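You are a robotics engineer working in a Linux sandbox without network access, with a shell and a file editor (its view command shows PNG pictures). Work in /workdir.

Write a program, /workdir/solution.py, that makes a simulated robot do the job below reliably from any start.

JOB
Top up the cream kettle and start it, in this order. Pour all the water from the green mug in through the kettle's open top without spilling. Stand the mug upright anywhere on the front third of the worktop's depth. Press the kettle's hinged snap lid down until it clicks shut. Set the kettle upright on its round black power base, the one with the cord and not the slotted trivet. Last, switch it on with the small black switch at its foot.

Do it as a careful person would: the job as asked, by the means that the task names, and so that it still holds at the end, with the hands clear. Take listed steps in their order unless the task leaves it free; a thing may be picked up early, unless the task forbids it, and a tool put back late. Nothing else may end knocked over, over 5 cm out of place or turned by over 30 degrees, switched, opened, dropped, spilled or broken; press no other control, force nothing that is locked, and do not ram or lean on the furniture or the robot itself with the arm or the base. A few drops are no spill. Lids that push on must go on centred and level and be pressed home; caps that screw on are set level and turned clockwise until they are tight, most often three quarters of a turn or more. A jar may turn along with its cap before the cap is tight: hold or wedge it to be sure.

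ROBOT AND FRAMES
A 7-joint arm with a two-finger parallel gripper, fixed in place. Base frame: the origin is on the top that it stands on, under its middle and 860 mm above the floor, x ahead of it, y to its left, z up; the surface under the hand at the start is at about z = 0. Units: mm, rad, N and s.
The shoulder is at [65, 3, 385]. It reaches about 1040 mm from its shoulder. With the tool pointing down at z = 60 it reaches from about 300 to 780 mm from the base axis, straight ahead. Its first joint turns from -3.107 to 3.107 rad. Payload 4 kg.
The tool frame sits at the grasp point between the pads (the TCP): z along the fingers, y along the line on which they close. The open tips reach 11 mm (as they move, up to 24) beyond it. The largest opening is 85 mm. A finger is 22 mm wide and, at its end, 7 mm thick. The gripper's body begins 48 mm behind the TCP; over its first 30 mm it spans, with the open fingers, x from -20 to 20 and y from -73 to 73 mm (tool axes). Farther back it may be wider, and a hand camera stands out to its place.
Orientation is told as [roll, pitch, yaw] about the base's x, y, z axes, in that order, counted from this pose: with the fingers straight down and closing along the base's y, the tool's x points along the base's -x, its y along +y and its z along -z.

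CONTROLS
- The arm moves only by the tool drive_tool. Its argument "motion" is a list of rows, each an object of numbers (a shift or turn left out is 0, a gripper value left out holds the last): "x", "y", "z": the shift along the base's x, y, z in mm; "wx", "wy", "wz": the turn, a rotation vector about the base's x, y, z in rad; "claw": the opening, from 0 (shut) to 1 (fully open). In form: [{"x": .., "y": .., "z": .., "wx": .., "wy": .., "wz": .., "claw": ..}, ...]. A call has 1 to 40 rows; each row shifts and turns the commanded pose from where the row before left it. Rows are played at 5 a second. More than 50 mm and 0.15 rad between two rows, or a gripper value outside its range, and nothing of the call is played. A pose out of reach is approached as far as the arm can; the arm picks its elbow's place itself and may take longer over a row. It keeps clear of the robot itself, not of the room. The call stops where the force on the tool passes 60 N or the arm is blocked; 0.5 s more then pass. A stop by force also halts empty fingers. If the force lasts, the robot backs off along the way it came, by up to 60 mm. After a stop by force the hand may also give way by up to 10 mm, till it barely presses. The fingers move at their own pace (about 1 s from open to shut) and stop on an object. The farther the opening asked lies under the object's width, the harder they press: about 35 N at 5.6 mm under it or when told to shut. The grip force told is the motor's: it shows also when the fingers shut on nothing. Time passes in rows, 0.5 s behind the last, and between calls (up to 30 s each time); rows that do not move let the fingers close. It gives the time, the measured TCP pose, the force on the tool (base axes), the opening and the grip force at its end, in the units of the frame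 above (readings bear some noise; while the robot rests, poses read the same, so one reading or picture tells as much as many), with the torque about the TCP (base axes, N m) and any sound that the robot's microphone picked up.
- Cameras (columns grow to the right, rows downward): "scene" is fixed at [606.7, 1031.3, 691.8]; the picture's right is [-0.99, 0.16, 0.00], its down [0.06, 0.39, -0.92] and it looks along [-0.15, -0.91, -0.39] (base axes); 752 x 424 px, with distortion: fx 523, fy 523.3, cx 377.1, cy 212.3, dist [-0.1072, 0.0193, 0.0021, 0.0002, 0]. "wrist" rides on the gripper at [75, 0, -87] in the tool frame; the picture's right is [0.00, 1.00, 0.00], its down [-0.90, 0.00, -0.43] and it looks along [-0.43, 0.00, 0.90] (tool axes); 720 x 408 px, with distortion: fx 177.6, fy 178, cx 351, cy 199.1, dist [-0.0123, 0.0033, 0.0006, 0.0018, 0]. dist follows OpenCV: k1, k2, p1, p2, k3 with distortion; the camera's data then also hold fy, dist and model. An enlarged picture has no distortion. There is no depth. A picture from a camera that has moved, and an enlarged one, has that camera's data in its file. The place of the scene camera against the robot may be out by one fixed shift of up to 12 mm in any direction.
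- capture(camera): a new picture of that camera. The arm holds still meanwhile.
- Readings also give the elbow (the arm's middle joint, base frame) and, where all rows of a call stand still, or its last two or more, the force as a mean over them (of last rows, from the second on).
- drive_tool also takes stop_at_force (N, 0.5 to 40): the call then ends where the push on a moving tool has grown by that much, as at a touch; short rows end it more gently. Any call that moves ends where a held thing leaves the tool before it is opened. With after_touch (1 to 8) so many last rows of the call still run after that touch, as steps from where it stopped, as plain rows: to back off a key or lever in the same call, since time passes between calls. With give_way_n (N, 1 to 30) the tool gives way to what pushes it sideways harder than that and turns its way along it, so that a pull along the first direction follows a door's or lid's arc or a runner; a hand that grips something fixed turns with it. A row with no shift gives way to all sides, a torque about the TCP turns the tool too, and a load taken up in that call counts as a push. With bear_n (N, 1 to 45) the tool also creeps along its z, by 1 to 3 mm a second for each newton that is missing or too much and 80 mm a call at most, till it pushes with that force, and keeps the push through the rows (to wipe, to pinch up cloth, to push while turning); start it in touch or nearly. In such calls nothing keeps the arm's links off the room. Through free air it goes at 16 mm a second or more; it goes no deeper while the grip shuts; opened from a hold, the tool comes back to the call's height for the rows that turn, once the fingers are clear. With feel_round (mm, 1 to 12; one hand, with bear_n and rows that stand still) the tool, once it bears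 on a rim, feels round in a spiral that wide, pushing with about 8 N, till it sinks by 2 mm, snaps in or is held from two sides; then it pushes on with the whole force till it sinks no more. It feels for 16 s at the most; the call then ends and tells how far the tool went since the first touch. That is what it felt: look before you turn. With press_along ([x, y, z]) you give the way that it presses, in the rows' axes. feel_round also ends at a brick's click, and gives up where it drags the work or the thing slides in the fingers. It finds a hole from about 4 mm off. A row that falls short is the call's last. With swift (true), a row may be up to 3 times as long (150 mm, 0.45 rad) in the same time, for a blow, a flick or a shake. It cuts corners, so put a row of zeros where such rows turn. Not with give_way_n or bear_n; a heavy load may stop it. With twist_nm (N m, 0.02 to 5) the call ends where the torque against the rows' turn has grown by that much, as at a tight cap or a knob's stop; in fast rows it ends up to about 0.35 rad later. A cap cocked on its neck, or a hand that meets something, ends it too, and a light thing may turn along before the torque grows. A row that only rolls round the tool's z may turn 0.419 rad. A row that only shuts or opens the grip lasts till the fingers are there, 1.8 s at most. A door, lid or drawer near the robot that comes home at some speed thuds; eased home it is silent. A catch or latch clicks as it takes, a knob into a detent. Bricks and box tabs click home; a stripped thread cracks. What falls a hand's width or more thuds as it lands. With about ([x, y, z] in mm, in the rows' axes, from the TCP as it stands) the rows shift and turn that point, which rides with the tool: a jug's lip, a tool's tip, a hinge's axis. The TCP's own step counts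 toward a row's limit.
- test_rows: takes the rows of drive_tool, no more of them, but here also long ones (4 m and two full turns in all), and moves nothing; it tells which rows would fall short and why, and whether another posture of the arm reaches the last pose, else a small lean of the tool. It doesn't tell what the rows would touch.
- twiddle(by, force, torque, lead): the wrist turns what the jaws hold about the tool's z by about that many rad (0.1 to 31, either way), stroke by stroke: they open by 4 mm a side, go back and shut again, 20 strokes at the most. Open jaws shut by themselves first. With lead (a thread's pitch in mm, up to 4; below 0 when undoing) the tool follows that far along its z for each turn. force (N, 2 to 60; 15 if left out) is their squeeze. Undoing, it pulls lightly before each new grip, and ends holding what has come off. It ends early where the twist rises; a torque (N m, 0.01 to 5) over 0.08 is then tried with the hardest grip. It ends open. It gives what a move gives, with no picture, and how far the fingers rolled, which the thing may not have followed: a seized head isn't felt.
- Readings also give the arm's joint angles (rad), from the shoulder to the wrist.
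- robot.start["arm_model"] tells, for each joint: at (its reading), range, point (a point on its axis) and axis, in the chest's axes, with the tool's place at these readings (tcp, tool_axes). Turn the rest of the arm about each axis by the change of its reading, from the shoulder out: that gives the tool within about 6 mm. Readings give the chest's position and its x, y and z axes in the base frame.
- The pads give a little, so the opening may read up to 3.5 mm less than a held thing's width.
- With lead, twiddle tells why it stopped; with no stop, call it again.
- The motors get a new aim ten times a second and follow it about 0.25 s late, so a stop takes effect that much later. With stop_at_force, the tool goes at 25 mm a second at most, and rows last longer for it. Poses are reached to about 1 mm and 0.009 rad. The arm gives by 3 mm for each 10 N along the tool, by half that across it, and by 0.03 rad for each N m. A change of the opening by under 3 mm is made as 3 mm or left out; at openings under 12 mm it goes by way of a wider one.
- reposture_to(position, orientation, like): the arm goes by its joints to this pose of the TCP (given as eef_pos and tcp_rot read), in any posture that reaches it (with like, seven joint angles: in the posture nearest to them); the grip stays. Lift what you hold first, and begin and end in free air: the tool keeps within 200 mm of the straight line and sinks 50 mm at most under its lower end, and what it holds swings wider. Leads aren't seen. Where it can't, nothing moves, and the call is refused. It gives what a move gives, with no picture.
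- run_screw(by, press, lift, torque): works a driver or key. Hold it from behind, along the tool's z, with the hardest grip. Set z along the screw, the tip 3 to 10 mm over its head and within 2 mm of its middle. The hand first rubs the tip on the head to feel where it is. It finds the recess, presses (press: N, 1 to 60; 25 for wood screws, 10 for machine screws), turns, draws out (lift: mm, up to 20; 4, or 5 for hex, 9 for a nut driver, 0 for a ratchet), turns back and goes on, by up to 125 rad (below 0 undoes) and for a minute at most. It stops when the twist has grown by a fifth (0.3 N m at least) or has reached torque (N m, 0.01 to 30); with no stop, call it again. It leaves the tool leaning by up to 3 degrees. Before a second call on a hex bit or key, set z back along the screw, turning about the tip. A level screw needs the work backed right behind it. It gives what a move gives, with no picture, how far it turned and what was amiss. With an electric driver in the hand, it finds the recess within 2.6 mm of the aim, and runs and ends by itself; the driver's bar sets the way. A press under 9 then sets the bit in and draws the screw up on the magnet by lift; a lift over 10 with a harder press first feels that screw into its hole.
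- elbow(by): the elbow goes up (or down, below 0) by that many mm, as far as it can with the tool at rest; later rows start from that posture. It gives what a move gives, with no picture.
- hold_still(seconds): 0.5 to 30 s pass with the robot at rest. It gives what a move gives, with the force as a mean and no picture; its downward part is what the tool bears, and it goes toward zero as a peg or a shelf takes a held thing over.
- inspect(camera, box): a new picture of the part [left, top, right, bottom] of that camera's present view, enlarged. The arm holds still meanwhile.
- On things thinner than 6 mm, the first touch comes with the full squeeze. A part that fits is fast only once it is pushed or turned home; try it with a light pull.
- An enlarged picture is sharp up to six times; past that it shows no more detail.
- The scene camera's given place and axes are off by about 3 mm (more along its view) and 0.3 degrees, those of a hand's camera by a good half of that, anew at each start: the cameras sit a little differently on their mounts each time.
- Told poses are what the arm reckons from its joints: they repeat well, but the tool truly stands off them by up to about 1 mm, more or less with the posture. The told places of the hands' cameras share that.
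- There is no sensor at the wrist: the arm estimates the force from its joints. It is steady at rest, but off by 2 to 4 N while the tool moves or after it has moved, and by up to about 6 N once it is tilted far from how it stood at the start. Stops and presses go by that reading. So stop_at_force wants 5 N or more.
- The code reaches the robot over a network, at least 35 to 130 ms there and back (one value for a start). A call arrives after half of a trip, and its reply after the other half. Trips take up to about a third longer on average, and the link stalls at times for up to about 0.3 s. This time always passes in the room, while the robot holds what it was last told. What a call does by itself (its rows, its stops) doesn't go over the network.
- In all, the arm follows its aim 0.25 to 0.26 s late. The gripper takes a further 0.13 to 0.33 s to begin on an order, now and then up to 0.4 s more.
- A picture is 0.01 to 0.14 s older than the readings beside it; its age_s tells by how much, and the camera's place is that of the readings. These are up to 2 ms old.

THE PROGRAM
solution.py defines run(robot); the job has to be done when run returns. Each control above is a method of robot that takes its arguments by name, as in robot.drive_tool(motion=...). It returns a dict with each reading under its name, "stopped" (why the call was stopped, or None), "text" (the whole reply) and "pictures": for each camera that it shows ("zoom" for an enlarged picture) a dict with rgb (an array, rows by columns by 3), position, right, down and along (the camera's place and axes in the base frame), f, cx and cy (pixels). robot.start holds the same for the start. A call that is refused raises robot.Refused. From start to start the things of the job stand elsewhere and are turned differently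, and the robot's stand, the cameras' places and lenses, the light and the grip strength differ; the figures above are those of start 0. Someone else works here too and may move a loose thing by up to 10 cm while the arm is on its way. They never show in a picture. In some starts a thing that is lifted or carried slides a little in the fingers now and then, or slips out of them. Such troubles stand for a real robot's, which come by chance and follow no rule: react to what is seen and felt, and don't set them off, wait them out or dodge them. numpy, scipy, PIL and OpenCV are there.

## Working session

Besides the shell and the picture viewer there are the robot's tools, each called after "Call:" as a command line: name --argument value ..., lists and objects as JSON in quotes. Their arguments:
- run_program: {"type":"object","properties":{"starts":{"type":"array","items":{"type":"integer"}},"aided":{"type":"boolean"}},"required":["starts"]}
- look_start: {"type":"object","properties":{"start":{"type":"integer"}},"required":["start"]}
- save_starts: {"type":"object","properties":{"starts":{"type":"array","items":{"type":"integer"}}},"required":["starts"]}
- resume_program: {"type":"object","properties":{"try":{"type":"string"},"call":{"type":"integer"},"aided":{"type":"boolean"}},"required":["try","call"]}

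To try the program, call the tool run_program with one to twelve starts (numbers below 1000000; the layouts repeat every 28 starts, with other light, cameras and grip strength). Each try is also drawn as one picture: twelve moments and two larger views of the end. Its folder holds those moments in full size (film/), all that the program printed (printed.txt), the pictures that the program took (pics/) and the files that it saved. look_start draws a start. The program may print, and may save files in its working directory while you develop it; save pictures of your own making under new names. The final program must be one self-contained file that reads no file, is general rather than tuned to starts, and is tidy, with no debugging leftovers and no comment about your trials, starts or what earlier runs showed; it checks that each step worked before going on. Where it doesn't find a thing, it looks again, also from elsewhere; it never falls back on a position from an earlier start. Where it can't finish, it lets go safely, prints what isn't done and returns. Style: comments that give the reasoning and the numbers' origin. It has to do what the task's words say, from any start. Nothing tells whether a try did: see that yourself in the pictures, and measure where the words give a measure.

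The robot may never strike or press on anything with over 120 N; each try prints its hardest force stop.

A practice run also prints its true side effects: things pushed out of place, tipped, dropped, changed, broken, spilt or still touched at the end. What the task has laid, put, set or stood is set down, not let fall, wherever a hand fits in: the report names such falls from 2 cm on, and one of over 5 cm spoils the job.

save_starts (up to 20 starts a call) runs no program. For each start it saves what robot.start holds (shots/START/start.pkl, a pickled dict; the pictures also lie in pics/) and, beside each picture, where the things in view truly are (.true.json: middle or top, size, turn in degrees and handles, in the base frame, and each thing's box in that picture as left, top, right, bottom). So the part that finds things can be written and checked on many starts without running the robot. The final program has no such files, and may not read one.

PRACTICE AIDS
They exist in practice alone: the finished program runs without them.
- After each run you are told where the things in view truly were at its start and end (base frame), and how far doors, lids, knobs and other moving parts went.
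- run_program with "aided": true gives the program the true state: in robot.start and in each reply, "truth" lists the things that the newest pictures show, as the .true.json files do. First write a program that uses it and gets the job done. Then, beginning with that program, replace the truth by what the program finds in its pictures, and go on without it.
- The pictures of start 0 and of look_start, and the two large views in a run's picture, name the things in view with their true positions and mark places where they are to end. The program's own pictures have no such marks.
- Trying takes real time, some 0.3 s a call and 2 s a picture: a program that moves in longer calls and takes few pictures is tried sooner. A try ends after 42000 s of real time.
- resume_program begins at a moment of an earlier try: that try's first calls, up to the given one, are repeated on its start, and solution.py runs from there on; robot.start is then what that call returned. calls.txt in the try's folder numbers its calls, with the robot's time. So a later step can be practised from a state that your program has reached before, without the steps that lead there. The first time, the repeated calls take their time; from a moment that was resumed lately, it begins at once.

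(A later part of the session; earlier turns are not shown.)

```bash
cd /workdir && cat src/h_job.py
```

```text
# ---------------------------------------------------------------- the job

TRIES = 6  # for each step
SLID = (12.0, 10 * DEG)  # a thing that moves more than this in the fingers is gripped anew
MOVED = (10.0, 10 * DEG)  # a thing that is farther than this from its place needs a new plan
# The weaker the fingers' squeeze (N), the more aslant the kettle's 1.7 N m wedge its handle.
SQUEEZES, WEDGES = [18, 22, 34, 42], np.array([34, 28, 15, 8]) * DEG


def differ(a, b, limits):
    return any(np.linalg.norm(gap) > limit for gap, limit in zip(gap_between(a, b), limits))


class Job:
    def __init__(self, robot):
        self.hand, self.world = Hand(robot), World()
        self.arm, self.eyes = self.hand.arm, Eyes(robot, self.hand)
        self.held = None  # the name of what is in the hand
        self.grip = self.hold = None  # the tool's pose in that thing's frame: as taken, and now
        self.wedge = None  # the angle of the kettle's handle between the pads, while it is lifted
        self.strength = SQUEEZES[0]  # the fingers' squeeze, as felt on the last thing
        self.trail = None  # the path by which the hand came near to a thing

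    # ------------------------------------------------------------ looking

    def look(self, *needed):
        """Measures the things named and the hold anew, and notes if another thing has moved."""
        world = self.world
        self.eyes.look()
        if self.held:
            thing = self.eyes.in_hand(self.held, self.in_air())
            if thing is None:
                raise Trouble(f"the {self.held} is not seen in the hand")
            self.hold = inverse(thing) @ self.hand.tool
        for name in ("mug", "kettle", "base"):
            if name == self.held or getattr(world, name) is None and name not in needed:
                continue
            found = self.eyes.find(name, world)
            if found is None and name in needed:
                raise Trouble(f"the {name} is not seen standing anywhere")
            if found is not None and (name in needed or differ(found, getattr(world, name), MOVED)):
                setattr(world, name, found)
        if "kettle" in needed and world.lid > 0:
            world.lid = self.eyes.lid(world)

    def view(self, points, steep):
        self.go(self.plan(view_ways(points, steep), "look"), FULL_OPENING)

    def survey(self):
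        """From above the front third, finds the worktop's corner, the mug and the kettle."""
        world = self.world
        if world.room is None:
            world.room = self.eyes.room(None)
        self.view(carried(world.room, choices([-600, -400, -200, 0], [-DEPTH / 3, 0], [0, 150]).T), 0.6)
        self.eyes.look()
        world.room = self.eyes.room(world.room)
        self.look("mug", "kettle")

    def find_base(self):
        """From above the back of the worktop, then from right above the base."""
        world = self.world
        if world.base is None:
            self.view(carried(world.room, choices([-550, -300, -50], [-700, -400], [0]).T), 0.6)
            self.look("base")
        self.view(ring(190, 0, 12, place_of(world.base)), 3)
        self.look("base")
        world.tall = self.eyes.tall(world)

    # ------------------------------------------------------------ moving

    def plan(self, ways, what, from_here=False):
        plan = best_way(self.arm, self.world, ways, self.hand.q if from_here else None, self.hand.q)
        if plan is None:
            raise Trouble(f"there is no clear way to {what}")
        return plan

    def go(self, plan, opening):
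        self.hand.travel(self.world, plan.posture, plan.paths[0][0])
        if abs(self.hand.width - opening) > 3:
            self.hand.open_to(opening)

    def come_to(self, name, plan, opening):
        """To the start of a plan. Gives its paths, mended for where the thing is now seen."""
        planned = getattr(self.world, name)
        self.go(plan, opening)
        self.look(name)
        seen = getattr(self.world, name)
        if differ(planned, seen, MOVED):
            raise Trouble(f"the {name} has been moved")
        return [seen @ inverse(planned) @ path for path in plan.paths]

    def retreat(self):
        """Back along the trail, from the point of it where the hand is."""
        trail, self.trail = self.trail, None
        if trail is not None:
            shift, turn = (np.linalg.norm(v, axis=-1) for v in gap_between(trail, self.hand.tool))
            self.hand.move(trail[max(np.argmin(shift + 200 * turn) - 1, 0)::-1], 100)

    def in_air(self):
        """The pose of what is held."""
        if self.wedge is not None:
            # What the bar prises open beyond the hand's roll, the kettle tips forward by.
            wedge = wedge_at(self.hand.width)
            self.hold = about(place_of(self.hold), (wedge - self.wedge) * EY) @ self.hold
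            self.wedge = wedge
        return self.hand.tool @ inverse(self.hold)

    def grasp(self, name, paths):
        hand = self.hand
        self.trail = np.concatenate(paths[:2])
        hand.move(paths[0])
        hand.move(paths[1], stop_at_force=12)
        hand.open_to(0)
        if abs(hand.width - GRIP_WIDTH[name]) > 6:
            hand.open_to(OPENING[name])
            raise Trouble(f"the fingers did not close on the {name}")
        self.grip = self.hold = inverse(getattr(self.world, name)) @ hand.tool
        self.held, self.trail, self.strength = name, None, hand.squeeze

    def carry(self, place, yaw, *pace):
        """The held thing to an upright pose."""
        self.in_air()
        self.hand.move(upright(place, yaw) @ self.hold, *pace)

    def check_hold(self):
        if self.hand.width < GRIP_WIDTH[self.held] - 8:
            raise Trouble(f"the {self.held} has slipped out")
        self.look()
        if self.held == "mug" and differ(self.grip, self.hold, SLID):
            raise Trouble("the mug has slid in the fingers")

    def set_down(self, z):
        """Straight down till what is below takes the weight. At 8 mm a second the stop's lag
        of a quarter second adds 2 mm, which the arm's give turns into some 10 N."""
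        thing = self.in_air()
        goal = upright(place_of(thing), yaw_of(thing))
        for height, speed in ((z + 10, 25), (z - 20, 8)):
            if height < thing[2, 3] and not self.hand.glide(
                    at_height(goal, height) @ self.hold, speed, stop_at_force=7):
                return
        raise Trouble(f"the {self.held} met nothing to stand on")

    def let_go(self, z):
        """The kettle's handle may have slid or tipped in the fingers, so they first go back
        to their place on it; else the inner one could hook its bend."""
        name, hand, thing = self.held, self.hand, self.in_air()
        thing = at_height(upright(place_of(thing), yaw_of(thing)), z)
        setattr(self.world, name, thing)
        hand.open_to(min(max(OPENING[name], hand.width + 14), FULL_OPENING))
        if self.wedge is not None:
            hand.glide(thing @ self.grip, 25, 0.3)
            hand.open_to(OPENING[name])
        self.held = self.wedge = None
        self.trail = chain(backed(hand.tool, STAND_OFF), hand.tool, steps=6)[0]
        hand.move(self.trail[0], stop_at_force=10)
        self.trail = None

    def put_down(self, here):
        name = self.held
        grip = self.hold if self.wedge is None else self.grip
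        paths = self.plan(down_ways(self.world, name, self.in_air(), grip, self.hold, here),
                          f"put the {name} down", True).paths
        self.hand.move(np.concatenate(paths[:3]), 100, 0.4)
        self.set_down(0)
        self.let_go(0)

    def shift(self, name, goal, plan):
        paths = self.come_to(name, plan, OPENING[name])
        self.grasp(name, paths)
        if name == "mug":
            self.hand.move(raised(self.hand.tool, HOVER), 40)
            self.check_hold()
            self.hand.move(paths[2], 80)
            self.set_down(0)
        else:
            # With its handle raised a little, the kettle rides on the far edge of its foot
            # and can't be pulled over.
            self.hand.move(raised(np.concatenate([self.hand.tool[None], paths[2]]), 6), 50, 0.3)
            self.hand.move(paths[2][-1], 15)
        self.let_go(0)
        self.look(name)

    def make_ready(self, name, ways_in, limit):
        """Gives a plan for a step; where none is good, first stands the thing elsewhere."""
        world, arm = self.world, self.arm
        plan = best_way(arm, world, ways_in(world), near=self.hand.q, patience=8)
        if plan and plan.cost < limit:
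            return plan
        for rank, goal in enumerate(goals(world, name)):
            if plan and plan.cost < limit + 0.1 * rank:
                return plan
            shift = best_way(arm, world, shift_ways(world, name, goal), near=self.hand.q, patience=3)
            then = world.but(**{name: goal})
            step = shift and best_way(arm, then, ways_in(then), patience=6)
            if step and step.cost < limit + 0.1 * rank:
                self.shift(name, goal, shift)
                return self.plan(ways_in(world), f"take the {name}")
        if plan is None:
            raise Trouble(f"there is no clear way to take the {name}")
        return plan

    def press(self, paths, forces):
        """Presses with growing force till a click comes. The arm gives by up to 5 mm for each
        10 N, so it aims that much deeper; the last push is a plain one, of some 50 N."""
        hand = self.hand
        self.trail = np.concatenate(paths[:2])
        hand.move(self.trail, 80)
        for force in forces + [None]:
            hand.glide(raised(paths[2], -25), 8, **({"stop_at_force": force} if force else {}))
            hand.glide(paths[1], 40)  # this only unloads the arm, where no stop has done so
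            hand.move(paths[1], 40)
            if hand.clicks:
                break
        self.retreat()

    def free_hand(self):
        """Draws back from where it went wrong, and puts down what is held."""
        self.retreat()
        if self.held and self.hand.width > GRIP_WIDTH[self.held] - 8:
            with suppress(Trouble):
                self.look()
            self.put_down(here=True)
        elif self.held:
            self.held = self.wedge = None
            self.hand.move(raised(backed(self.hand.tool, STAND_OFF), 20), 50)

    # ------------------------------------------------------------ the steps

    def pour(self):
        world, hand = self.world, self.hand
        if world.lid < LID_OPEN / 2:
            raise Trouble("the lid is not open")
        plan = self.make_ready("mug", lambda w: pour_ways(w, w.mug), 1.9)
        paths = self.come_to("mug", plan, FULL_OPENING)
        self.grasp("mug", paths)
        hand.move(paths[2][0], 40)
        hand.move(paths[2][1:], 120)
        self.check_hold()
        for _ in range(TRIES):
            kettle, hold = world.kettle, self.hold
            over, tilt = self.plan(pour_ways(world, self.in_air(), hold), "pour", True).paths
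            hand.move(over, 120, 0.4)
            self.check_hold()
            if not (differ(kettle, world.kettle, MOVED) or differ(hold, self.hold, (5, 5 * DEG))):
                break
        else:
            raise Trouble("the kettle does not stay in its place")
        # No water comes up to 45 degrees, so there is time for a last look.
        self.trail, wet = tilt, 3 + np.searchsorted(POUR_TILT, 45 * DEG)
        hand.move(tilt[:wet], 100, 20 * DEG)
        self.check_hold()
        if differ(kettle, world.kettle, MOVED):
            raise Trouble("the kettle has been moved")
        hand.move(tilt[wet:], 100, 20 * DEG)
        hand.wait(2.5)
        self.look()
        if tilt_of(self.in_air()) < 102 * DEG:
            raise Trouble("the mug was not tipped far enough to be empty")

    def stand_mug(self):
        self.retreat()
        if self.held:
            self.look()
            self.put_down(here=False)
        self.look("mug")
        if abs(place_of(inverse(self.world.room) @ self.world.mug)[1] + DEPTH / 6) > DEPTH / 6 - MUG_RADIUS:
            for goal in goals(self.world, "mug"):
                plan = best_way(self.arm, self.world, shift_ways(self.world, "mug", goal), patience=3)
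                if plan:
                    self.shift("mug", goal, plan)
                    return self.stand_mug()
            raise Trouble("the mug can't be brought to the front third")

    def shut_lid(self):
        world, hand = self.world, self.hand
        if world.lid > LID_OPEN / 2 and not hand.clicks:
            paths = self.come_to("kettle", self.plan(lid_ways(world), "push the lid over"), 0)
            self.trail = np.concatenate(paths[:2])
            hand.move(self.trail, 80)
            hand.move(paths[2], stop_at_force=10)
            self.trail = None
            hand.move(raised(backed(hand.tool, 40), 20))
            self.look("kettle")
            if world.lid > LID_OPEN / 2:
                raise Trouble("the lid did not fall")
        if not hand.clicks:
            self.press(self.come_to("kettle", self.plan(lid_ways(world), "press the lid"), 0), [18, 38])
        if not hand.clicks:
            raise Trouble("the lid did not click")
        world.lid = 0

    def seat_kettle(self):
        world, hand = self.world, self.hand
        if world.base is None or np.linalg.norm(place_of(world.kettle) - place_of(world.base)) > 150:
            self.find_base()
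        elif self.seated():
            return
        yaw_costs = base_yaw_costs(self.arm, world)
        wedge = np.interp(self.strength, SQUEEZES, WEDGES)
        holds = wedged(WRENCH_GRIPS, wedge)
        plan = self.make_ready("kettle", lambda w: kettle_ways(w, yaw_costs, w.kettle, WRENCH_GRIPS, holds), 1.4)
        paths = self.come_to("kettle", plan, OPENING["kettle"])
        self.grasp("kettle", paths)
        # The handle comes up first; then the roll lifts the far edge of the foot.
        self.hold, self.wedge = wedged(self.grip, wedge), wedge
        hand.move(np.array([raised(hand.tool, 12), raised(world.kettle, 16) @ self.hold]), 20, 0.3)
        hand.move(paths[2], 80)
        self.check_hold()
        over = self.plan(kettle_ways(world, yaw_costs, self.in_air(), self.grip[None], self.hold[None], True),
                         "reach the base", True).paths[0]
        yaw = yaw_of(over[-1] @ inverse(self.hold))
        hand.move(over, 100, 0.35)
        for z in (BASE_SEAT + 2 * HOVER, BASE_SEAT + HOVER):
            self.check_hold()
            self.carry(place_of(world.base) + z * UP, yaw, 50, 0.2)
        self.set_down(BASE_SEAT)
        self.let_go(BASE_SEAT)
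        self.look("kettle")
        if not self.seated():
            raise Trouble("the kettle does not sit on its base")

    def seated(self):
        return np.linalg.norm(place_of(self.world.kettle) - place_of(self.world.base) - BASE_SEAT * UP) < 8

    def switch_on(self):
        world, hand = self.world, self.hand
        if not hand.clicks:
            self.press(self.come_to("kettle", self.plan(switch_ways(world), "press the switch"), 0), [12, 25, 38])
        if not hand.clicks:
            raise Trouble("the switch did not click")


def run(robot):
    job = Job(robot)
    steps = [("find the things", job.survey), ("pour the water", job.pour), ("stand the mug", job.stand_mug),
             ("shut the lid", job.shut_lid), ("set the kettle on its base", job.seat_kettle),
             ("switch it on", job.switch_on)]
    for done, (what, step) in enumerate(steps):
        job.hand.clicks = 0
        for attempt in range(TRIES):
            try:
                if attempt:
                    job.free_hand()
                    job.survey()
                step()
                break
            except (Trouble, robot.Refused) as trouble:
                print(f"Trying to {what}: {trouble}.")
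        else:
            with suppress(Trouble, robot.Refused):
                job.free_hand()
            print("Not done:", "; ".join(what for what, _ in steps[done:]))
            return
    print("Done.")
```

```bash
cd /workdir && cat src/c_arm.py src/e_hand.py
```

```text
# ---------------------------------------------------------------- the arm and its plans

# The weights (N) of upper arm, forearm and hand in an arm of this build, how many joints bear
# each, and what the motors hold (N mm) by this reckoning. Beyond that the arm sinks.
LINK_WEIGHTS, BORNE_BY = [23.0, 16.0, 21.0], np.array([3, 5, 7, 7])
STRENGTH = np.array([36.0] * 4 + [8.3] * 3) * 1000


class Arm:
    """Kinematics from the arm's own model, for stacks of joint angles."""

    def __init__(self, start):
        model = start["arm_model"]
        chest = pose(start["chest position"], np.array(start["chest axes"]).T)
        self.at, self.limits = np.array(model["at"]), np.array(model["range"])
        self.points = carried(chest, np.array(model["point"]))
        self.axes = unit(np.array(model["axis"]) @ chest[:3, :3].T)
        x, _, z = np.array(model["tool_axes"])
        self.tool = chest @ aimed(model["tcp"], z, x)
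        self.shoulder = self.points[1]
        elbow, wrist = self.points[3], self.points[5]
        self.reach = np.linalg.norm(elbow - self.shoulder) + np.linalg.norm(wrist - elbow)
        self.wrist = carried(inverse(self.tool), wrist[None])

    def forward(self, q):
        """The tool's pose, and a point on each joint's axis with that axis."""
        turns = turned(times(q - self.at, self.axes))
        r, shift, points, axes = np.eye(3), np.zeros(q.shape[:-1] + (3,)), [], []
        for i in range(7):
            points.append(r @ self.points[i] + shift)
            r = r @ turns[..., i, :, :]
            axes.append(r @ self.axes[i])
            shift = points[-1] - r @ self.points[i]
        return pose(shift, r) @ self.tool, np.stack(points, -2), np.stack(axes, -2)

    def solve(self, q, goal, rounds):
        """Steps of least joint motion toward a pose, which is how the arm itself moves.
        Gives the angles and whether they reach the pose."""
        for i in range(rounds + 1):
            tool, points, axes = self.forward(q)
            shift, turn = gap_between(tool, goal)
            miss = np.concatenate([shift / 1000, turn], -1)
            if i == rounds:
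                return q, np.abs(miss).max(-1) < 0.002
            j = np.concatenate([np.cross(axes, place_of(tool)[..., None, :] - points) / 1000,
                                axes], -1)
            gram = np.swapaxes(j, -1, -2) @ j + 1e-5 * np.eye(6)
            step = (j @ np.linalg.solve(gram, miss[..., None]))[..., 0]
            step /= np.maximum(1, np.abs(step).max(-1, keepdims=True) / 0.5)
            q = np.clip(q + step, *self.limits.T)

    def postures(self, goals):
        """One posture for each goal, from a random elbow-up guess."""
        wrist = carried(goals, self.wrist)[:, 0] - self.shoulder
        swing = RANDOM.uniform(-1.45, 1.45, len(goals))
        q = np.array([0, 0.6, 0, 1.4, 0, 0.8, 0]) + RANDOM.uniform(-1, 1, (len(goals), 7)) * [
            0, 0.3, 0, 0.3, 2.0, 1.0, 2.6]
        q[:, 1] += 0.35 * swing ** 2
        q[:, 0], q[:, 2] = np.arctan2(wrist[:, 1], wrist[:, 0]) + 0.7 * swing, 1.2 * swing
        q, reached = self.solve(q, goals, 20)
        return q, reached & (q[:, 1] > -0.3)  # not those that reach over the back

    def spare_angle(self, q):
        return np.minimum(q - self.limits[:, 0], self.limits[:, 1] - q).min(-1)

    def in_reach(self, tools):
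        """A quick test by the wrist's distance; the folded elbow leaves it 245 mm out."""
        d = np.linalg.norm(carried(tools, self.wrist)[..., 0, :] - self.shoulder, axis=-1)
        return (d < self.reach - 8) & (d > 255)

    def strain(self, q, weight, centre):
        """The largest share of its strength that a motor needs for the arm and a load."""
        tool, points, axes = self.forward(q)
        shoulder, elbow, wrist = (points[..., i, :] for i in (1, 3, 5))
        lumps = (shoulder + 0.57 * (elbow - shoulder), elbow + 0.6 * (wrist - elbow),
                 wrist + 146 * tool[..., :3, 2], centre)
        torque = sum(times(w, np.arange(7) < joints) * np.cross(lump[..., None, :] - points, axes)[..., 2]
                     for lump, w, joints in zip(lumps, LINK_WEIGHTS + [weight], BORNE_BY))
        return (np.abs(torque) / STRENGTH).max(-1)

    def clearance(self, q, world):
        """How near the links come to the room, and the hand to the links."""
        tool, points, _ = self.forward(q)
        shoulder, elbow, wrist = (points[..., i, None, :] for i in (1, 3, 5))
        upper = shoulder + times(np.linspace(0, 1, 6), elbow - shoulder)
        fore = elbow + times(np.linspace(0.2, 1, 5), wrist - elbow)
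        # The links are 90 mm thick; the housings of their joints stand out sideways.
        radii = np.array([55, 58, 65, 70, 62, 55, 50, 52, 60])
        room = (world.distance(np.concatenate([upper[..., 2:, :], fore], -2)) - radii).min(-1)
        column = self.shoulder - times([0, 80, 160, 240], UP)
        own = np.concatenate([upper[..., 1:4, :], np.broadcast_to(column, q.shape[:-1] + (4, 3))], -2)
        hand = carried(tool, np.array([[0, 0, 0], [0, 0, -70], [40, 0, -125], [0, 0, -220.0]]))
        apart = np.linalg.norm(hand[..., None, :] - own[..., None, :, :], axis=-1).min((-1, -2))
        return np.minimum(room, apart - 130)


# A stretch of a plan: paths of the tool (ways, poses, 4, 4), the fingers' opening, the
# clearance that it needs, what the hand may touch, and what it carries as (its balls, its
# pose in the tool's frame for each way, what it may touch), and how much that weighs.
Leg = namedtuple("Leg", "path opening margin touch load weight", defaults=(15.0, (), None, 0.0))
Plan = namedtuple("Plan", "index paths posture cost")

ARM_MARGIN = 12.0
JOINT_MARGIN = 0.16  # nearer to a joint's end the arm leaves the path of least motion


def spare_room(arm, world, legs, strict=1.0):
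    """For each way, the least clearance that hand and load have beyond each leg's margin.
    The legs' ends come first, since most ways fail there."""
    spare = np.where(np.all([arm.in_reach(leg.path).all(1) for leg in legs], 0), np.inf, -1)
    for part, leg in product((np.s_[-1:], np.s_[:-1]), legs[::-1]):
        live = spare > 0
        path = leg.path[live, part]
        if not path.size:
            continue
        room = least_gap(lambda p: world.distance(p, leg.touch), path, hand_balls(leg.opening))
        if leg.load:
            parts, held, touch = leg.load
            path = path @ np.broadcast_to(held, (len(live), 4, 4))[live, None]
            room = np.minimum(room, least_gap(lambda p: world.distance(p, touch), path, parts))
        spare[live] = np.minimum(spare[live], room.min(-1) - strict * leg.margin)
    return spare


def arm_cost(arm, world, legs, ways, q, most_strain):
    """Follows these ways of the legs from the postures q. The cost grows as joints near their
    ends or their strength, as links near the room, and where joints must race; it is endless
    where a way can't be gone."""
    path = np.concatenate([leg.path for leg in legs], 1)[ways]
    cost = np.full(len(q), np.inf)
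    live, angles = np.arange(len(q)), q[:, None]
    for i in range(path.shape[1]):
        q, fine = arm.solve(angles[:, -1], path[live, i], 3)
        fine &= (arm.spare_angle(q) > JOINT_MARGIN) & (np.abs(q - angles[:, -1]).max(1) < 0.7)
        live, angles = live[fine], np.concatenate([angles, q[:, None]], 1)[fine]
        if not len(live):
            return cost
    joints = arm.spare_angle(angles).min(1)
    race = np.abs(np.diff(angles, axis=1)).max((1, 2))
    room = arm.clearance(angles[:, 1:], world).min(1)
    weight = np.concatenate([np.full(leg.path.shape[1], leg.weight) for leg in legs])
    loads = np.concatenate([leg.path @ leg.load[1][..., None, :, :] if leg.load else leg.path for leg in legs], 1)
    strain = arm.strain(angles[:, 1:], weight, place_of(loads[ways[live]] @ pose(60 * UP))).max(1)
    cost[live] = np.where((room > ARM_MARGIN) & (strain < most_strain), 0, np.inf) + (
        2 * np.maximum(0.45 - joints, 0) + np.maximum(50 - room, 0) / 60
        + 2 * np.maximum(race - 0.4, 0) + np.maximum((strain - 0.88) / 0.11, 0) ** 2)
    return cost


def best_way(arm, world, ways, posture=None, near=None, patience=16):
    """The cheapest way that hand and arm can go, or None. `ways` are their costs and a
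    function that gives the legs of some of them. The way begins in the given posture, or
    else in the one that suits it best, with a small preference for those near to `near`."""
    cost, legs_of = ways
    order = np.argsort(cost + RANDOM.uniform(0, 0.05, len(cost)))[:np.isfinite(cost).sum()]
    # Once the arm is on a way, half the margins will do, since things have been measured anew.
    best, strict, roomy = (None, 1, 10) if posture is None else (None, 0.5, 18)
    while patience and len(order) and not (best and best.cost < cost[order[0]] + 0.2):
        pool, total = order[:0], np.zeros(0)
        while len(order) and len(pool) < 24:
            batch, order = order[:60], order[60:]
            room = spare_room(arm, world, legs_of(batch), strict)
            pool = np.r_[pool, batch[room > 0]]
            total = np.r_[total, (cost[batch] + np.maximum(1 - room / roomy, 0) ** 2 * roomy / 25)[room > 0]]
        if not len(pool):
            break
        patience -= 1
        legs = legs_of(pool)
        if posture is None:
            tried = np.repeat(np.arange(len(pool)), max(8, 200 // len(pool)))
            q, fine = arm.postures(legs[0].path[tried, 0])
        else:
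            tried = np.arange(len(pool))
            q, fine = arm.solve(np.tile(posture, (len(pool), 1)), legs[0].path[:, 0], 6)
        tried, q = tried[fine], q[fine]
        total = total[tried] + arm_cost(arm, world, legs, tried, q, 1.04 - 0.04 * strict)
        if near is not None:
            total += 0.02 * np.abs(q - near).sum(1)
        if total.min(initial=np.inf) < (best.cost if best else np.inf):
            i = np.argmin(total)
            best = Plan(pool[tried[i]], [leg.path[tried[i]] for leg in legs], q[i], total[i])
    return best


def find_route(arm, world, start, goal, opening):
    """Postures from start to goal with straight, clear joint moves between them. The stops
    to choose from are retreats from both ends, postures with the hand in the free air ahead,
    and random ones between those. A move is only checked once the shortest route wants it."""
    hand, ends = hand_balls(opening), np.array([start, goal])

    def room(q):
        return np.minimum(arm.clearance(q, world), least_gap(world.distance, arm.forward(q)[0], hand))

    def clear(a, b):
        q = np.linspace(a, b, 2 + int(np.abs(a - b).sum() / 0.04))
        # 30 mm to spare, but near the route's ends, which may be closer to things.
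        need = (end_room[:, None] - 4 + 40 * np.abs(q - ends[:, None]).max(-1)).min(0)
        return (room(q) > np.minimum(need, 30)).all()

    end_room = room(ends)
    if clear(start, goal):
        return ends
    end, up, back = choices([0, 1], [0, 70, 150, 260, 380], [0, 60, 120])
    retreats = ends[end.astype(int)]
    retreats = arm.solve(retreats, raised(backed(arm.forward(retreats)[0], back), up), 8)[0]
    retreats = retreats[room(retreats) > end_room[end.astype(int)]]
    # With the upper arm upright, the first and third joints can unwind against each other.
    shoulders = [(start[0] + by, 0, start[2] + by) for by in (-0.9, 0, 0.9)]
    ahead = np.array([[*shoulder, 1.45, q[4], np.clip(q[5], -1.4, 1.4), q[6]]
                      for shoulder in shoulders + [(0, 0, 0), (-0.5, 0.3, 0), (0.5, 0.3, 0)]
                      for q in (start, ends.mean(0), goal)])
    for spread in (0.2, 0.4, 0.7, 1.0):
        a, b = (group[RANDOM.integers(0, len(group), 400)]
                for group in (np.vstack([ends, retreats]), np.vstack([ends, ahead])))
        stops = a + RANDOM.uniform(0, 1, (400, 1)) * (b - a)
        stops += RANDOM.normal(size=stops.shape) * RANDOM.uniform(0, spread, (400, 1))
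        stops = np.vstack([ahead, stops])
        fine = (arm.spare_angle(stops) > JOINT_MARGIN) & (room(stops) > 42)
        stops = np.vstack([ends, retreats, stops[fine][:80]])
        length = np.linalg.norm((stops[:, None] - stops) * [1, 1, 0.7, 0.8, 0.5, 0.6, 0.3], axis=-1)
        length = length ** 1.3 + 0.25
        passed = set()
        for _ in range(400):
            total, before = dijkstra(length, indices=0, return_predecessors=True)
            if np.isinf(total[1]):
                break
            route = [1]
            while route[0]:
                route.insert(0, before[route[0]])
            for i, j in zip(route, route[1:]):
                if (i, j) not in passed and not clear(stops[i], stops[j]):
                    length[i, j] = length[j, i] = np.inf
                    break
                passed.add((i, j))
            else:
                return stops[route]
    raise Trouble("there is no clear route for the arm")
# ---------------------------------------------------------------- the robot's controls

FINGERS_DOWN = np.diag([-1.0, 1, -1])  # the tool's axes at roll, pitch and yaw 0
ROW_TIME, MOST_ROWS = 0.2, 40


class Hand:
    """Moves in terms of poses, and keeps the latest readings."""

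    def __init__(self, robot):
        self.robot, self.arm, self.clicks = robot, Arm(robot.start), 0
        self.note(robot.start)

    def note(self, reply):
        turn = Rotation.from_euler("xyz", reply["tcp_rot"]).as_matrix()
        self.tool = pose(reply["eef_pos"], turn @ FINGERS_DOWN)
        self.q, self.width = np.array(reply["joint angles"]), reply["grip_width"]
        self.squeeze, self.stopped = reply["finger_force"], reply.get("stopped")
        self.clicks += str(reply.get("heard")).count("click")

    def wait(self, seconds=0.5):
        self.note(self.robot.hold_still(seconds=seconds))

    def open_to(self, width):
        self.note(self.robot.drive_tool(motion=[{"claw": width / FULL_OPENING}]))

    def glide(self, path, speed=150.0, swing=0.5, **options):
        """Along the poses, at no more than these mm and rad a second, easing in and out.
        Rows count from the measured pose, which makes up for the arm's sag under a load.
        Tells whether the end was reached."""
        path = np.concatenate([self.tool[None], np.reshape(path, (-1, 4, 4))])
        shift, turn = (np.linalg.norm(v, axis=-1) for v in gap_between(path[:-1], path[1:]))
        due = np.r_[0, np.cumsum(np.maximum(shift / speed, turn / swing) / ROW_TIME + 1e-6)]
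        calls = int(np.ceil(due[-1] / (MOST_ROWS - 3)))
        count = int(np.ceil(due[-1] / calls)) + 2
        ease = np.minimum(3, np.minimum(np.arange(count) + 1, count - np.arange(count)))
        for call in range(calls):
            at = np.interp((call + np.r_[0, np.cumsum(ease)] / ease.sum()) * due[-1] / calls,
                           due, np.arange(len(path)))
            before = np.minimum(at.astype(int), len(path) - 2)
            poses = part_way(path[before], path[before + 1], at - before)
            rows = np.concatenate(gap_between(poses[:-1], poses[1:]), 1).tolist()
            self.note(self.robot.drive_tool(
                motion=[dict(zip(("x", "y", "z", "wx", "wy", "wz"), row)) for row in rows], **options))
            if self.stopped:
                return False
        return True

    def move(self, path, *pace, **options):
        """A glide on which nothing should be met."""
        goal = np.reshape(path, (-1, 4, 4))[-1]
        if not self.glide(path, *pace, **options):
            raise Trouble(f"a move was stopped: {self.stopped}")
        if np.linalg.norm(place_of(goal) - place_of(self.tool)) > 12:
            raise Trouble("a move fell short")

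    def travel(self, world, posture, goal):
        """By the joints to a posture, in hops so short that the arm keeps to the route."""
        route = find_route(self.arm, world, self.q, posture, max(self.width, 0))
        for a, b in zip(route, route[1:]):
            for q in np.linspace(a, b, 2 + int(np.abs(b - a).max() / 0.6))[1:]:
                tool = self.arm.forward(q)[0]
                turn = Rotation.from_matrix(tool[:3, :3] @ FINGERS_DOWN).as_euler("xyz")
                self.note(self.robot.reposture_to(
                    position=place_of(tool).tolist(), orientation=turn.tolist(), like=q.tolist()))
                if self.stopped:
                    raise Trouble(f"the arm was stopped on its way: {self.stopped}")
        if np.linalg.norm(place_of(goal) - place_of(self.tool)) > 2:
            self.move(goal)
```

```bash
cd /workdir && cat src/d_ways.py
```

```text
# ---------------------------------------------------------------- ways to do each step
# Each function gives the costs of many ways and a function that makes the legs of some.

STAND_OFF = 90.0  # the hand stops this far short of a thing and looks at it again
HOVER = 25.0  # a carried thing's last stop over the place where it is set down
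OVER_LID, OVER_CLUTTER = 335.0, CLUTTER + 40  # carrying heights; the open lid's top is at 305
OPENING = {"mug": FULL_OPENING, "kettle": 46.0}  # 11 mm on each side of the kettle's handle
GRIP_WIDTH = {"mug": 2 * MUG_RADIUS, "kettle": 2 * KETTLE_HANDLE_RADIUS}
WEIGHT = {"mug": 6.0, "kettle": 15.0}  # with their water, as the arm feels them
CAMERA = np.array([75, 0, -87.0])  # the wrist camera's place in the tool's frame


def slanted(turn, dip):
    """The direction with this heading that points down by this angle."""
    return times(np.cos(dip), heading(turn)) - times(np.sin(dip), UP)


def at_height(t, z):
    return raised(t, z - t[..., 2, 3])


def across(start, spot, swing, z, steps=9):
    """Paths of an upright thing at the height z to a spot, turning by swing on the way."""
    share = np.linspace(0, 1, steps)
    places = place_of(start) + times(share, (spot - place_of(start))[..., None, :])
    return at_height(upright(places, yaw_of(start) + swing[:, None] * share), z)


def swings(start, yaw, long_way):
    """The turn from a pose's yaw to another yaw, the short or the long way round."""
    swing = wrapped(yaw - yaw_of(start))
    return swing - long_way * np.sign(swing) * 2 * np.pi


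def taking(grip, name):
    """The legs on which the open hand comes to a grip along its fingers."""
    return [Leg(chain(backed(grip, STAND_OFF)), OPENING[name]),
            Leg(chain(backed(grip, STAND_OFF / 2), grip), OPENING[name], 6, (name,))]


def leaving(grip, name):
    return [Leg(chain(grip, backed(grip, STAND_OFF), steps=2), OPENING[name], 6, (name,))]


def holding(path, grip, name, margin=10.0, on=None):
    """The leg on which the hand carries a thing along a path of that thing."""
    load = (MUG_BALLS if name == "mug" else KETTLE_BALLS, inverse(grip), (name, on))
    return [Leg(path @ grip[..., None, :, :], GRIP_WIDTH[name] + 8 * (name == "kettle"), margin, (name,),
                load, 0.0 if on else WEIGHT[name])]


def view_ways(points, steep):
    """Poses from which the wrist camera sees these points, the more `steep` the more from
    right above. The fingers leave it free from 20 degrees over their line to 30 under it."""
    middle = points.mean(0) * [1, 1, 0]
    toward = np.arctan2(middle[1], middle[0])
    short, aside, z, dip, roll = choices([0, 70, 140, 220, 300], [-100, 0, 100], [430, 510, 590],
                                         np.arange(45, 91, 15) * DEG, np.array([0, 90, -90, 180]) * DEG)
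    eyes = carried(upright(middle, toward), np.column_stack([-short, aside, z]))
    cameras = aimed(eyes, slanted(toward, dip), heading(toward) + UP) @ upright((0, 0, 0), roll)
    x, y, far = np.moveaxis(carried(inverse(cameras), points), -1, 0)
    seen = (np.abs(np.arctan2(x, far) + 5 * DEG) < 25 * DEG) & (np.abs(y) < 1.5 * far)
    cost = (3 * (1 - seen.mean(1)) + steep * np.hypot(short, aside) / z + z / 1000 + 0.05 * np.abs(roll)
            + RANDOM.uniform(0, 0.15, len(z)))
    return cost, lambda i: [Leg(chain(cameras[i] @ pose(-CAMERA)), FULL_OPENING, 45)]


def front_spots(world, away_from, apart):
    """Places along the middle of the front third, the better the farther from a thing."""
    x, y = choices(np.arange(-700, -160, 30), -DEPTH / 6 + np.array([-35, 0, 35]))
    spots = carried(world.room, np.column_stack([x, y, 0 * x]))
    crowded = np.maximum(apart - np.linalg.norm(spots - place_of(away_from), axis=1), 0)
    return spots, crowded / 150 + np.abs(y + DEPTH / 6) / 200


def mug_grips(turn, dip, z, short):
    """Tool poses in the mug's frame across its middle, if the mug leaves room for them."""
    grips = backed(aimed(times(z, UP), slanted(turn, dip), heading(turn) + UP), short)
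    handle = least_gap(lambda p: to_line(p, MUG_HANDLE), grips, finger_balls(80)) - MUG_HANDLE_RADIUS
    return grips[np.minimum(least_gap(to_mug, grips, PALM_BALLS), handle) > 4.5]


# To pour, the hand comes almost level with the mug's handle beyond the fingertips. It holds
# the mug at half its height, 5 mm short of its axis so that the palm clears the rim.
# Where there is no room for that, it comes more steeply and has to hold it higher.
POUR_GRIPS = np.concatenate([
    mug_grips(*choices(np.arange(-50, 51, 10) * DEG, np.array([14, 22]) * DEG, [48], [5])),
    mug_grips(*choices(np.r_[-50:51:20, 150:211:20] * DEG, np.array([36, 52]) * DEG, [64], [5]))])
TOP_GRIPS = mug_grips(*choices(np.r_[-45:46:15, 135:226:15] * DEG, np.array([55, 70, 85]) * DEG, [66], [0]))

# The lip's height over the kettle's rim at each tilt, so that the mug's wall and foot clear
# the rim by 15 mm. Water first runs back along the wall, so the lip starts past the middle.
POUR_TILT = np.array([0, 15, 30, 45, 60, 75, 90, 102, 114]) * DEG
POUR_HEIGHT = np.array([122, 118, 106, 88, 66, 44, 26, 20, 20])
POUR_AHEAD = np.array([10, 10, 12, 14, 14, 12, 7, 1, -5])


def pouring(middle, lip, toward):
    """The mug's poses as it tilts over the point of its rim at the angle `lip`."""
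    middle, lip, toward = (np.asarray(v)[:, None] for v in (middle, lip, toward))
    where = middle + times(POUR_AHEAD, heading(toward)) + times(POUR_HEIGHT, UP)
    tilt = turned(times(POUR_TILT, heading(toward + np.pi / 2)))
    return (pose(where, tilt) @ upright((0, 0, 0), toward - lip)
            @ pose(-MUG_RADIUS * heading(lip) - MUG_HEIGHT * UP))


def pour_ways(world, mug, held=None):
    """From the mug's pose to the end of the pour. The open lid often forces the mug higher.
    Water that meets a finger or the handle is thrown about, so the lip keeps from both."""
    grips = POUR_GRIPS if held is None else held[None]
    which, aside, toward, extra, shy = choices(
        range(len(grips)), np.arange(-52.5, 53, 15) * DEG, np.arange(0, 360, 10) * DEG,
        [5, 35, 65, 100, 115], [0, 8])
    which = which.astype(int)
    lip = wrapped(np.arctan2(grips[which, 1, 2], grips[which, 0, 2]) + aside)
    swing = swings(mug, toward - lip, 0)
    cost = (extra / 110 + shy / 40 + 0.6 * (aside / (60 * DEG)) ** 4 + 0.1 * np.abs(swing)
            + np.maximum(60 - np.abs(lip) / DEG, 0) / 50 + 0.5 * (grips[which, 2, 2] < -0.5))
    middle = carried(world.kettle, times(-shy, EX) + times(KETTLE_HEIGHT + extra, UP))

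    def legs(i):
        grip, pour = grips[which[i]], pouring(middle[i], lip[i], toward[i])
        over = across(mug, place_of(pour[:, 0]), swing[i], OVER_LID)
        lift = taking(mug @ grip, "mug") + holding(
            chain(raised(mug, HOVER), over[:, 0], steps=4), grip, "mug")
        return (lift if held is None else []) + holding(over, grip, "mug") + holding(
            np.concatenate([chain(over[:, -1], pour[:, 0], steps=2), pour[:, 1:]], 1), grip, "mug", 12)

    return np.where(np.abs(lip) > 39 * DEG, cost, np.inf), legs


def down_ways(world, name, thing, grip, hold, here):
    """From a thing's pose in the air to a place on the front third, and off it. The place is
    well away from the other thing, or, with `here`, right below if that is free."""
    spots, cost = front_spots(world, world.kettle if name == "mug" else world.mug, 380)
    if here and -DEPTH / 3 + 45 < place_of(inverse(world.room) @ thing)[1] < -45:
        spots, cost = np.vstack([spots, place_of(thing)]), np.r_[cost + 1, 0]
    which, swing, z = choices(range(len(spots)), np.arange(-240, 241, 15) * DEG,
                              np.unique(np.maximum(thing[2, 3], [HOVER, OVER_CLUTTER, OVER_LID])))
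    which = which.astype(int)

    def legs(i):
        over = across(thing, spots[which[i]], swing[i], z[i, None], 13)
        down = chain(over[:, -1], at_height(over[:, -1], HOVER), steps=4)
        return (holding(chain(thing, over[:, 0], steps=3)[:, 1:], hold, name, 0, "top")
                + holding(over, hold, name, 5) + holding(down, hold, name, 5)
                + leaving(at_height(over[:, -1], 0) @ grip, name))

    return cost[which] + 0.08 * np.abs(swing) + (z - thing[2, 3]) / 200, legs


def shift_ways(world, name, goal):
    """To stand the mug or the kettle at a goal from where it can be taken for its step.
    The mug is lifted from above; the kettle is drawn over the worktop."""
    thing = getattr(world, name)
    grips, costs, z = ((TOP_GRIPS, 1 + TOP_GRIPS[:, 2, 2], HOVER) if name == "mug"
                       else (DRAW_GRIPS, DRAW_COSTS, 0))
    which, long_way = choices(range(len(grips)), [0, 1]).astype(int)
    grip, swing = grips[which], swings(thing, yaw_of(goal), long_way)

    def legs(i):
        path = across(thing, place_of(goal), swing[i], z, 13)
        return (taking(thing @ grip[i], name) + holding(path[:, 1:], grip[i], name, 5, "top")
                + leaving(goal @ grip[i], name))

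    return np.where(np.abs(swing) < 230 * DEG, costs[which] + 0.2 * np.abs(swing), np.inf), legs


def pointing(lean, toward, roll):
    """Poses of the shut hand, leaning to point toward a heading, that have the lowest part of
    the fingertips at the origin: the middle of their end, of an edge, or a corner."""
    tools = aimed((0, 0, 0), slanted(toward, np.pi / 2 - lean), heading(toward) + UP) @ upright((0, 0, 0), roll)
    corners = carried(tools, np.array([[x, y, tip_reach(0)] for x in (-10, 10) for y in (-6, 6)]))
    weight = np.exp(-corners[..., 2:] / 1.5)
    lowest = (weight * corners).sum(1) / weight.sum(1)
    lowest[:, 2] = corners[..., 2].min(1)
    return pose(-lowest) @ tools


def pressing(spot, hands, touch):
    """The legs on which the fingertips come to a spot and straight down on it."""
    on = pose(spot) @ hands
    return [Leg(chain(backed(raised(on, 20), STAND_OFF)), 0), Leg(chain(raised(on, 20)), 0, 7),
            Leg(chain(raised(on, -4)), 0, 4, (touch,))]


def lid_ways(world):
    """The fingertips sweep the open lid over by its knob; a lid that lies on its catch they
    press straight down on its knob, since a push from the side would slide the kettle."""
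    lean, toward, roll = choices(np.array([6, 18, 30, 42, 54]) * DEG, np.arange(0, 360, 20) * DEG,
                                 np.array([0, 90, -90]) * DEG)
    hands = pointing(lean, toward, roll)
    knob = carried(lid_frame(world.lid), KNOB[None])[0]
    behind, swept, knob = carried(world.kettle, knob + np.array([[42, 0, -4], [-50, 0, -4], [0, 0, 0]]))

    def legs(i):
        if world.lid < LID_OPEN / 2:
            return pressing(knob, hands[i], "lid")
        start = pose(behind) @ hands[i]
        return [Leg(chain(backed(start, STAND_OFF)), 0), Leg(chain(start), 0, 10),
                Leg(chain(pose(swept) @ hands[i]), 0, 10, ("lid",))]

    return lean ** 2 + 0.15 * np.abs(roll), legs


def switch_ways(world):
    """The hand leans in from outside, so that it clears the kettle's body and handle."""
    lean, aside, roll = choices(np.array([12, 24, 36]) * DEG, np.arange(-60, 61, 30) * DEG,
                                np.array([0, 90, -90, 180]) * DEG)
    paddle = world.kettle @ switch_frame()
    hands = pointing(lean, yaw_of(paddle) + np.pi + aside, roll)
    return (lean ** 2 + 0.1 * np.abs(aside) + 0.15 * np.abs(roll),
            lambda i: pressing(carried(paddle, PRESS_POINT[None])[0], hands[i], "switch"))


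def draw_grips():
    """Tool poses in the kettle's frame that pinch the top bar of its handle from above, and
    their costs; for a handle that is out of reach, also some that pinch the knob."""
    dip, side = choices(np.arange(75, 126, 10) * DEG, [-1, 1])
    bar = aimed([98, 0, 184], slanted(0 * dip, dip), times(side, EX))
    turn, dip = choices(np.arange(0, 360, 30) * DEG, np.array([55, 70]) * DEG)
    knob = backed(aimed(KNOB - 6 * UP, slanted(turn, dip), UP), tip_reach(2 * KNOB_RADIUS) - 3)
    grips = np.concatenate([bar, knob])
    lid = least_gap(lambda p: to_lid(p, 0), grips, PALM_BALLS)
    return grips[lid > 8], (1 + grips[:, 2, 2] + 1.5 * (np.arange(len(grips)) >= len(bar)))[lid > 8]


def wrench_grips():
    """Tool poses in the kettle's frame with one finger inside the upright bar of the handle
    and one outside it. Pads on the bar's sides would let the 1.5 kg swing down between them;
    for the same reason the fingers lie square to the handle's plane. They dip but little,
    since a steep hand would bear the bar on its very tips."""
    side, dip = choices([-1, 1], np.array([12, 21, 30]) * DEG)
    return backed(aimed([126, 0, 124], slanted(side * 90 * DEG, dip), UP), -5)


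def wedged(grips, angle):
    """Such grips, rolled so far that the pads' edges wedge the bar and bear the kettle level."""
    return grips @ upright((0, 0, 0), angle * np.sign(grips[..., 1, 2]))


def wedge_at(width):
    """That angle, from how far the bar has prised the pads apart."""
    angles = np.linspace(0, 50 * DEG, 26)
    return np.interp(width, GRIP_WIDTH["kettle"] / np.cos(angles) + FINGER_WIDTH * np.tan(angles), angles)


(DRAW_GRIPS, DRAW_COSTS), WRENCH_GRIPS = draw_grips(), wrench_grips()
BASE_YAWS = np.arange(0, 360, 5) * DEG


def base_yaw_costs(arm, world):
    """How well the kettle's handle and switch are clear, and the switch can be pressed, for
    each turn of the kettle on its base."""
    costs = []
    for yaw in BASE_YAWS:
        there = world.but(kettle=upright(place_of(world.base) + BASE_SEAT * UP, yaw), lid=0)
        room = least_gap(lambda p: there.distance(p, ("kettle",)), there.kettle, KETTLE_JUTS)
        cost, legs = switch_ways(there)
        press = spare_room(arm, there, legs(np.arange(len(cost)))) if room > 5 else np.zeros(1)
        costs.append(2 / (1 + (press > 0).sum()) + 4 / room if (press > 0).any() else np.inf)
    return np.array(costs)


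def kettle_ways(world, yaw_costs, kettle, grips, holds, taken=False):
    """From the kettle's pose to the base, and off its handle. `grips` are the hand's poses
    on the standing kettle, `holds` those on the hanging one."""
    which, yaw, long_way = choices(range(len(grips)), range(len(BASE_YAWS)), [0, 1]).astype(int)
    swing = swings(kettle, BASE_YAWS[yaw], long_way)
    dip = -np.arcsin(grips[which, 2, 2])
    cost = yaw_costs[yaw] + 0.1 * np.abs(swing) + 2 * np.maximum(dip - 21 * DEG, 0)
    # Where the base is close under the plug, the wide foot comes down in front of that.
    above = place_of(world.base) + OVER_CLUTTER * UP
    above += world.room[:3, 1] * np.clip(KETTLE_FOOT + 25 - world.distance(above, ("clutter", "kettle")), 0, 25)

    def legs(i):
        grip, hold = grips[which[i]], holds[which[i]]
        over = across(kettle, above, swing[i], OVER_CLUTTER, 13)
        seated = upright(place_of(world.base) + BASE_SEAT * UP, BASE_YAWS[yaw[i]])
        lift = taking(kettle @ grip, "kettle") + holding(
            chain(raised(kettle, HOVER), over[:, 0], steps=2), hold, "kettle", 6)
        down = holding(chain(over[:, -1], raised(seated, 2 * HOVER), steps=2)[:, 1:], hold, "kettle", 4)
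        return (([] if taken else lift) + holding(over, hold, "kettle", 6) + down
                + [Leg(chain(seated @ hold), OPENING["kettle"], 6, ("kettle",))]
                + leaving(seated @ grip, "kettle"))

    return np.where(np.abs(swing) < 260 * DEG, cost, np.inf), legs


def goals(world, name):
    """Where to stand a thing that can't be taken where it is, the likeliest first. The hand
    has most room for the mug from the open front, and for the kettle with its handle toward
    the front or the back."""
    thing, other = (world.mug, world.kettle) if name == "mug" else (world.kettle, world.mug)
    spots, cost = front_spots(world, other, 330)
    cost += np.linalg.norm(spots - place_of(thing), axis=1) / 300
    out = np.linalg.norm(spots[:, :2] - [60, 0], axis=1)
    cost += np.maximum(np.abs(out - (330 if name == "mug" else 560)) - 40, 0) / 80
    which, yaw = choices(range(len(spots)), np.array(
        [-130, -90, -50] if name == "mug" else [-150, -120, -60, -30, 0, 160, 185]) * DEG + yaw_of(world.room))
    cost = cost[which.astype(int)] + 0.25 * np.abs(swings(thing, yaw, 0))
    order = np.argsort(cost + RANDOM.uniform(0, 0.4, len(cost)))[:30]
    return upright(spots[which[order].astype(int)], yaw[order])
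```

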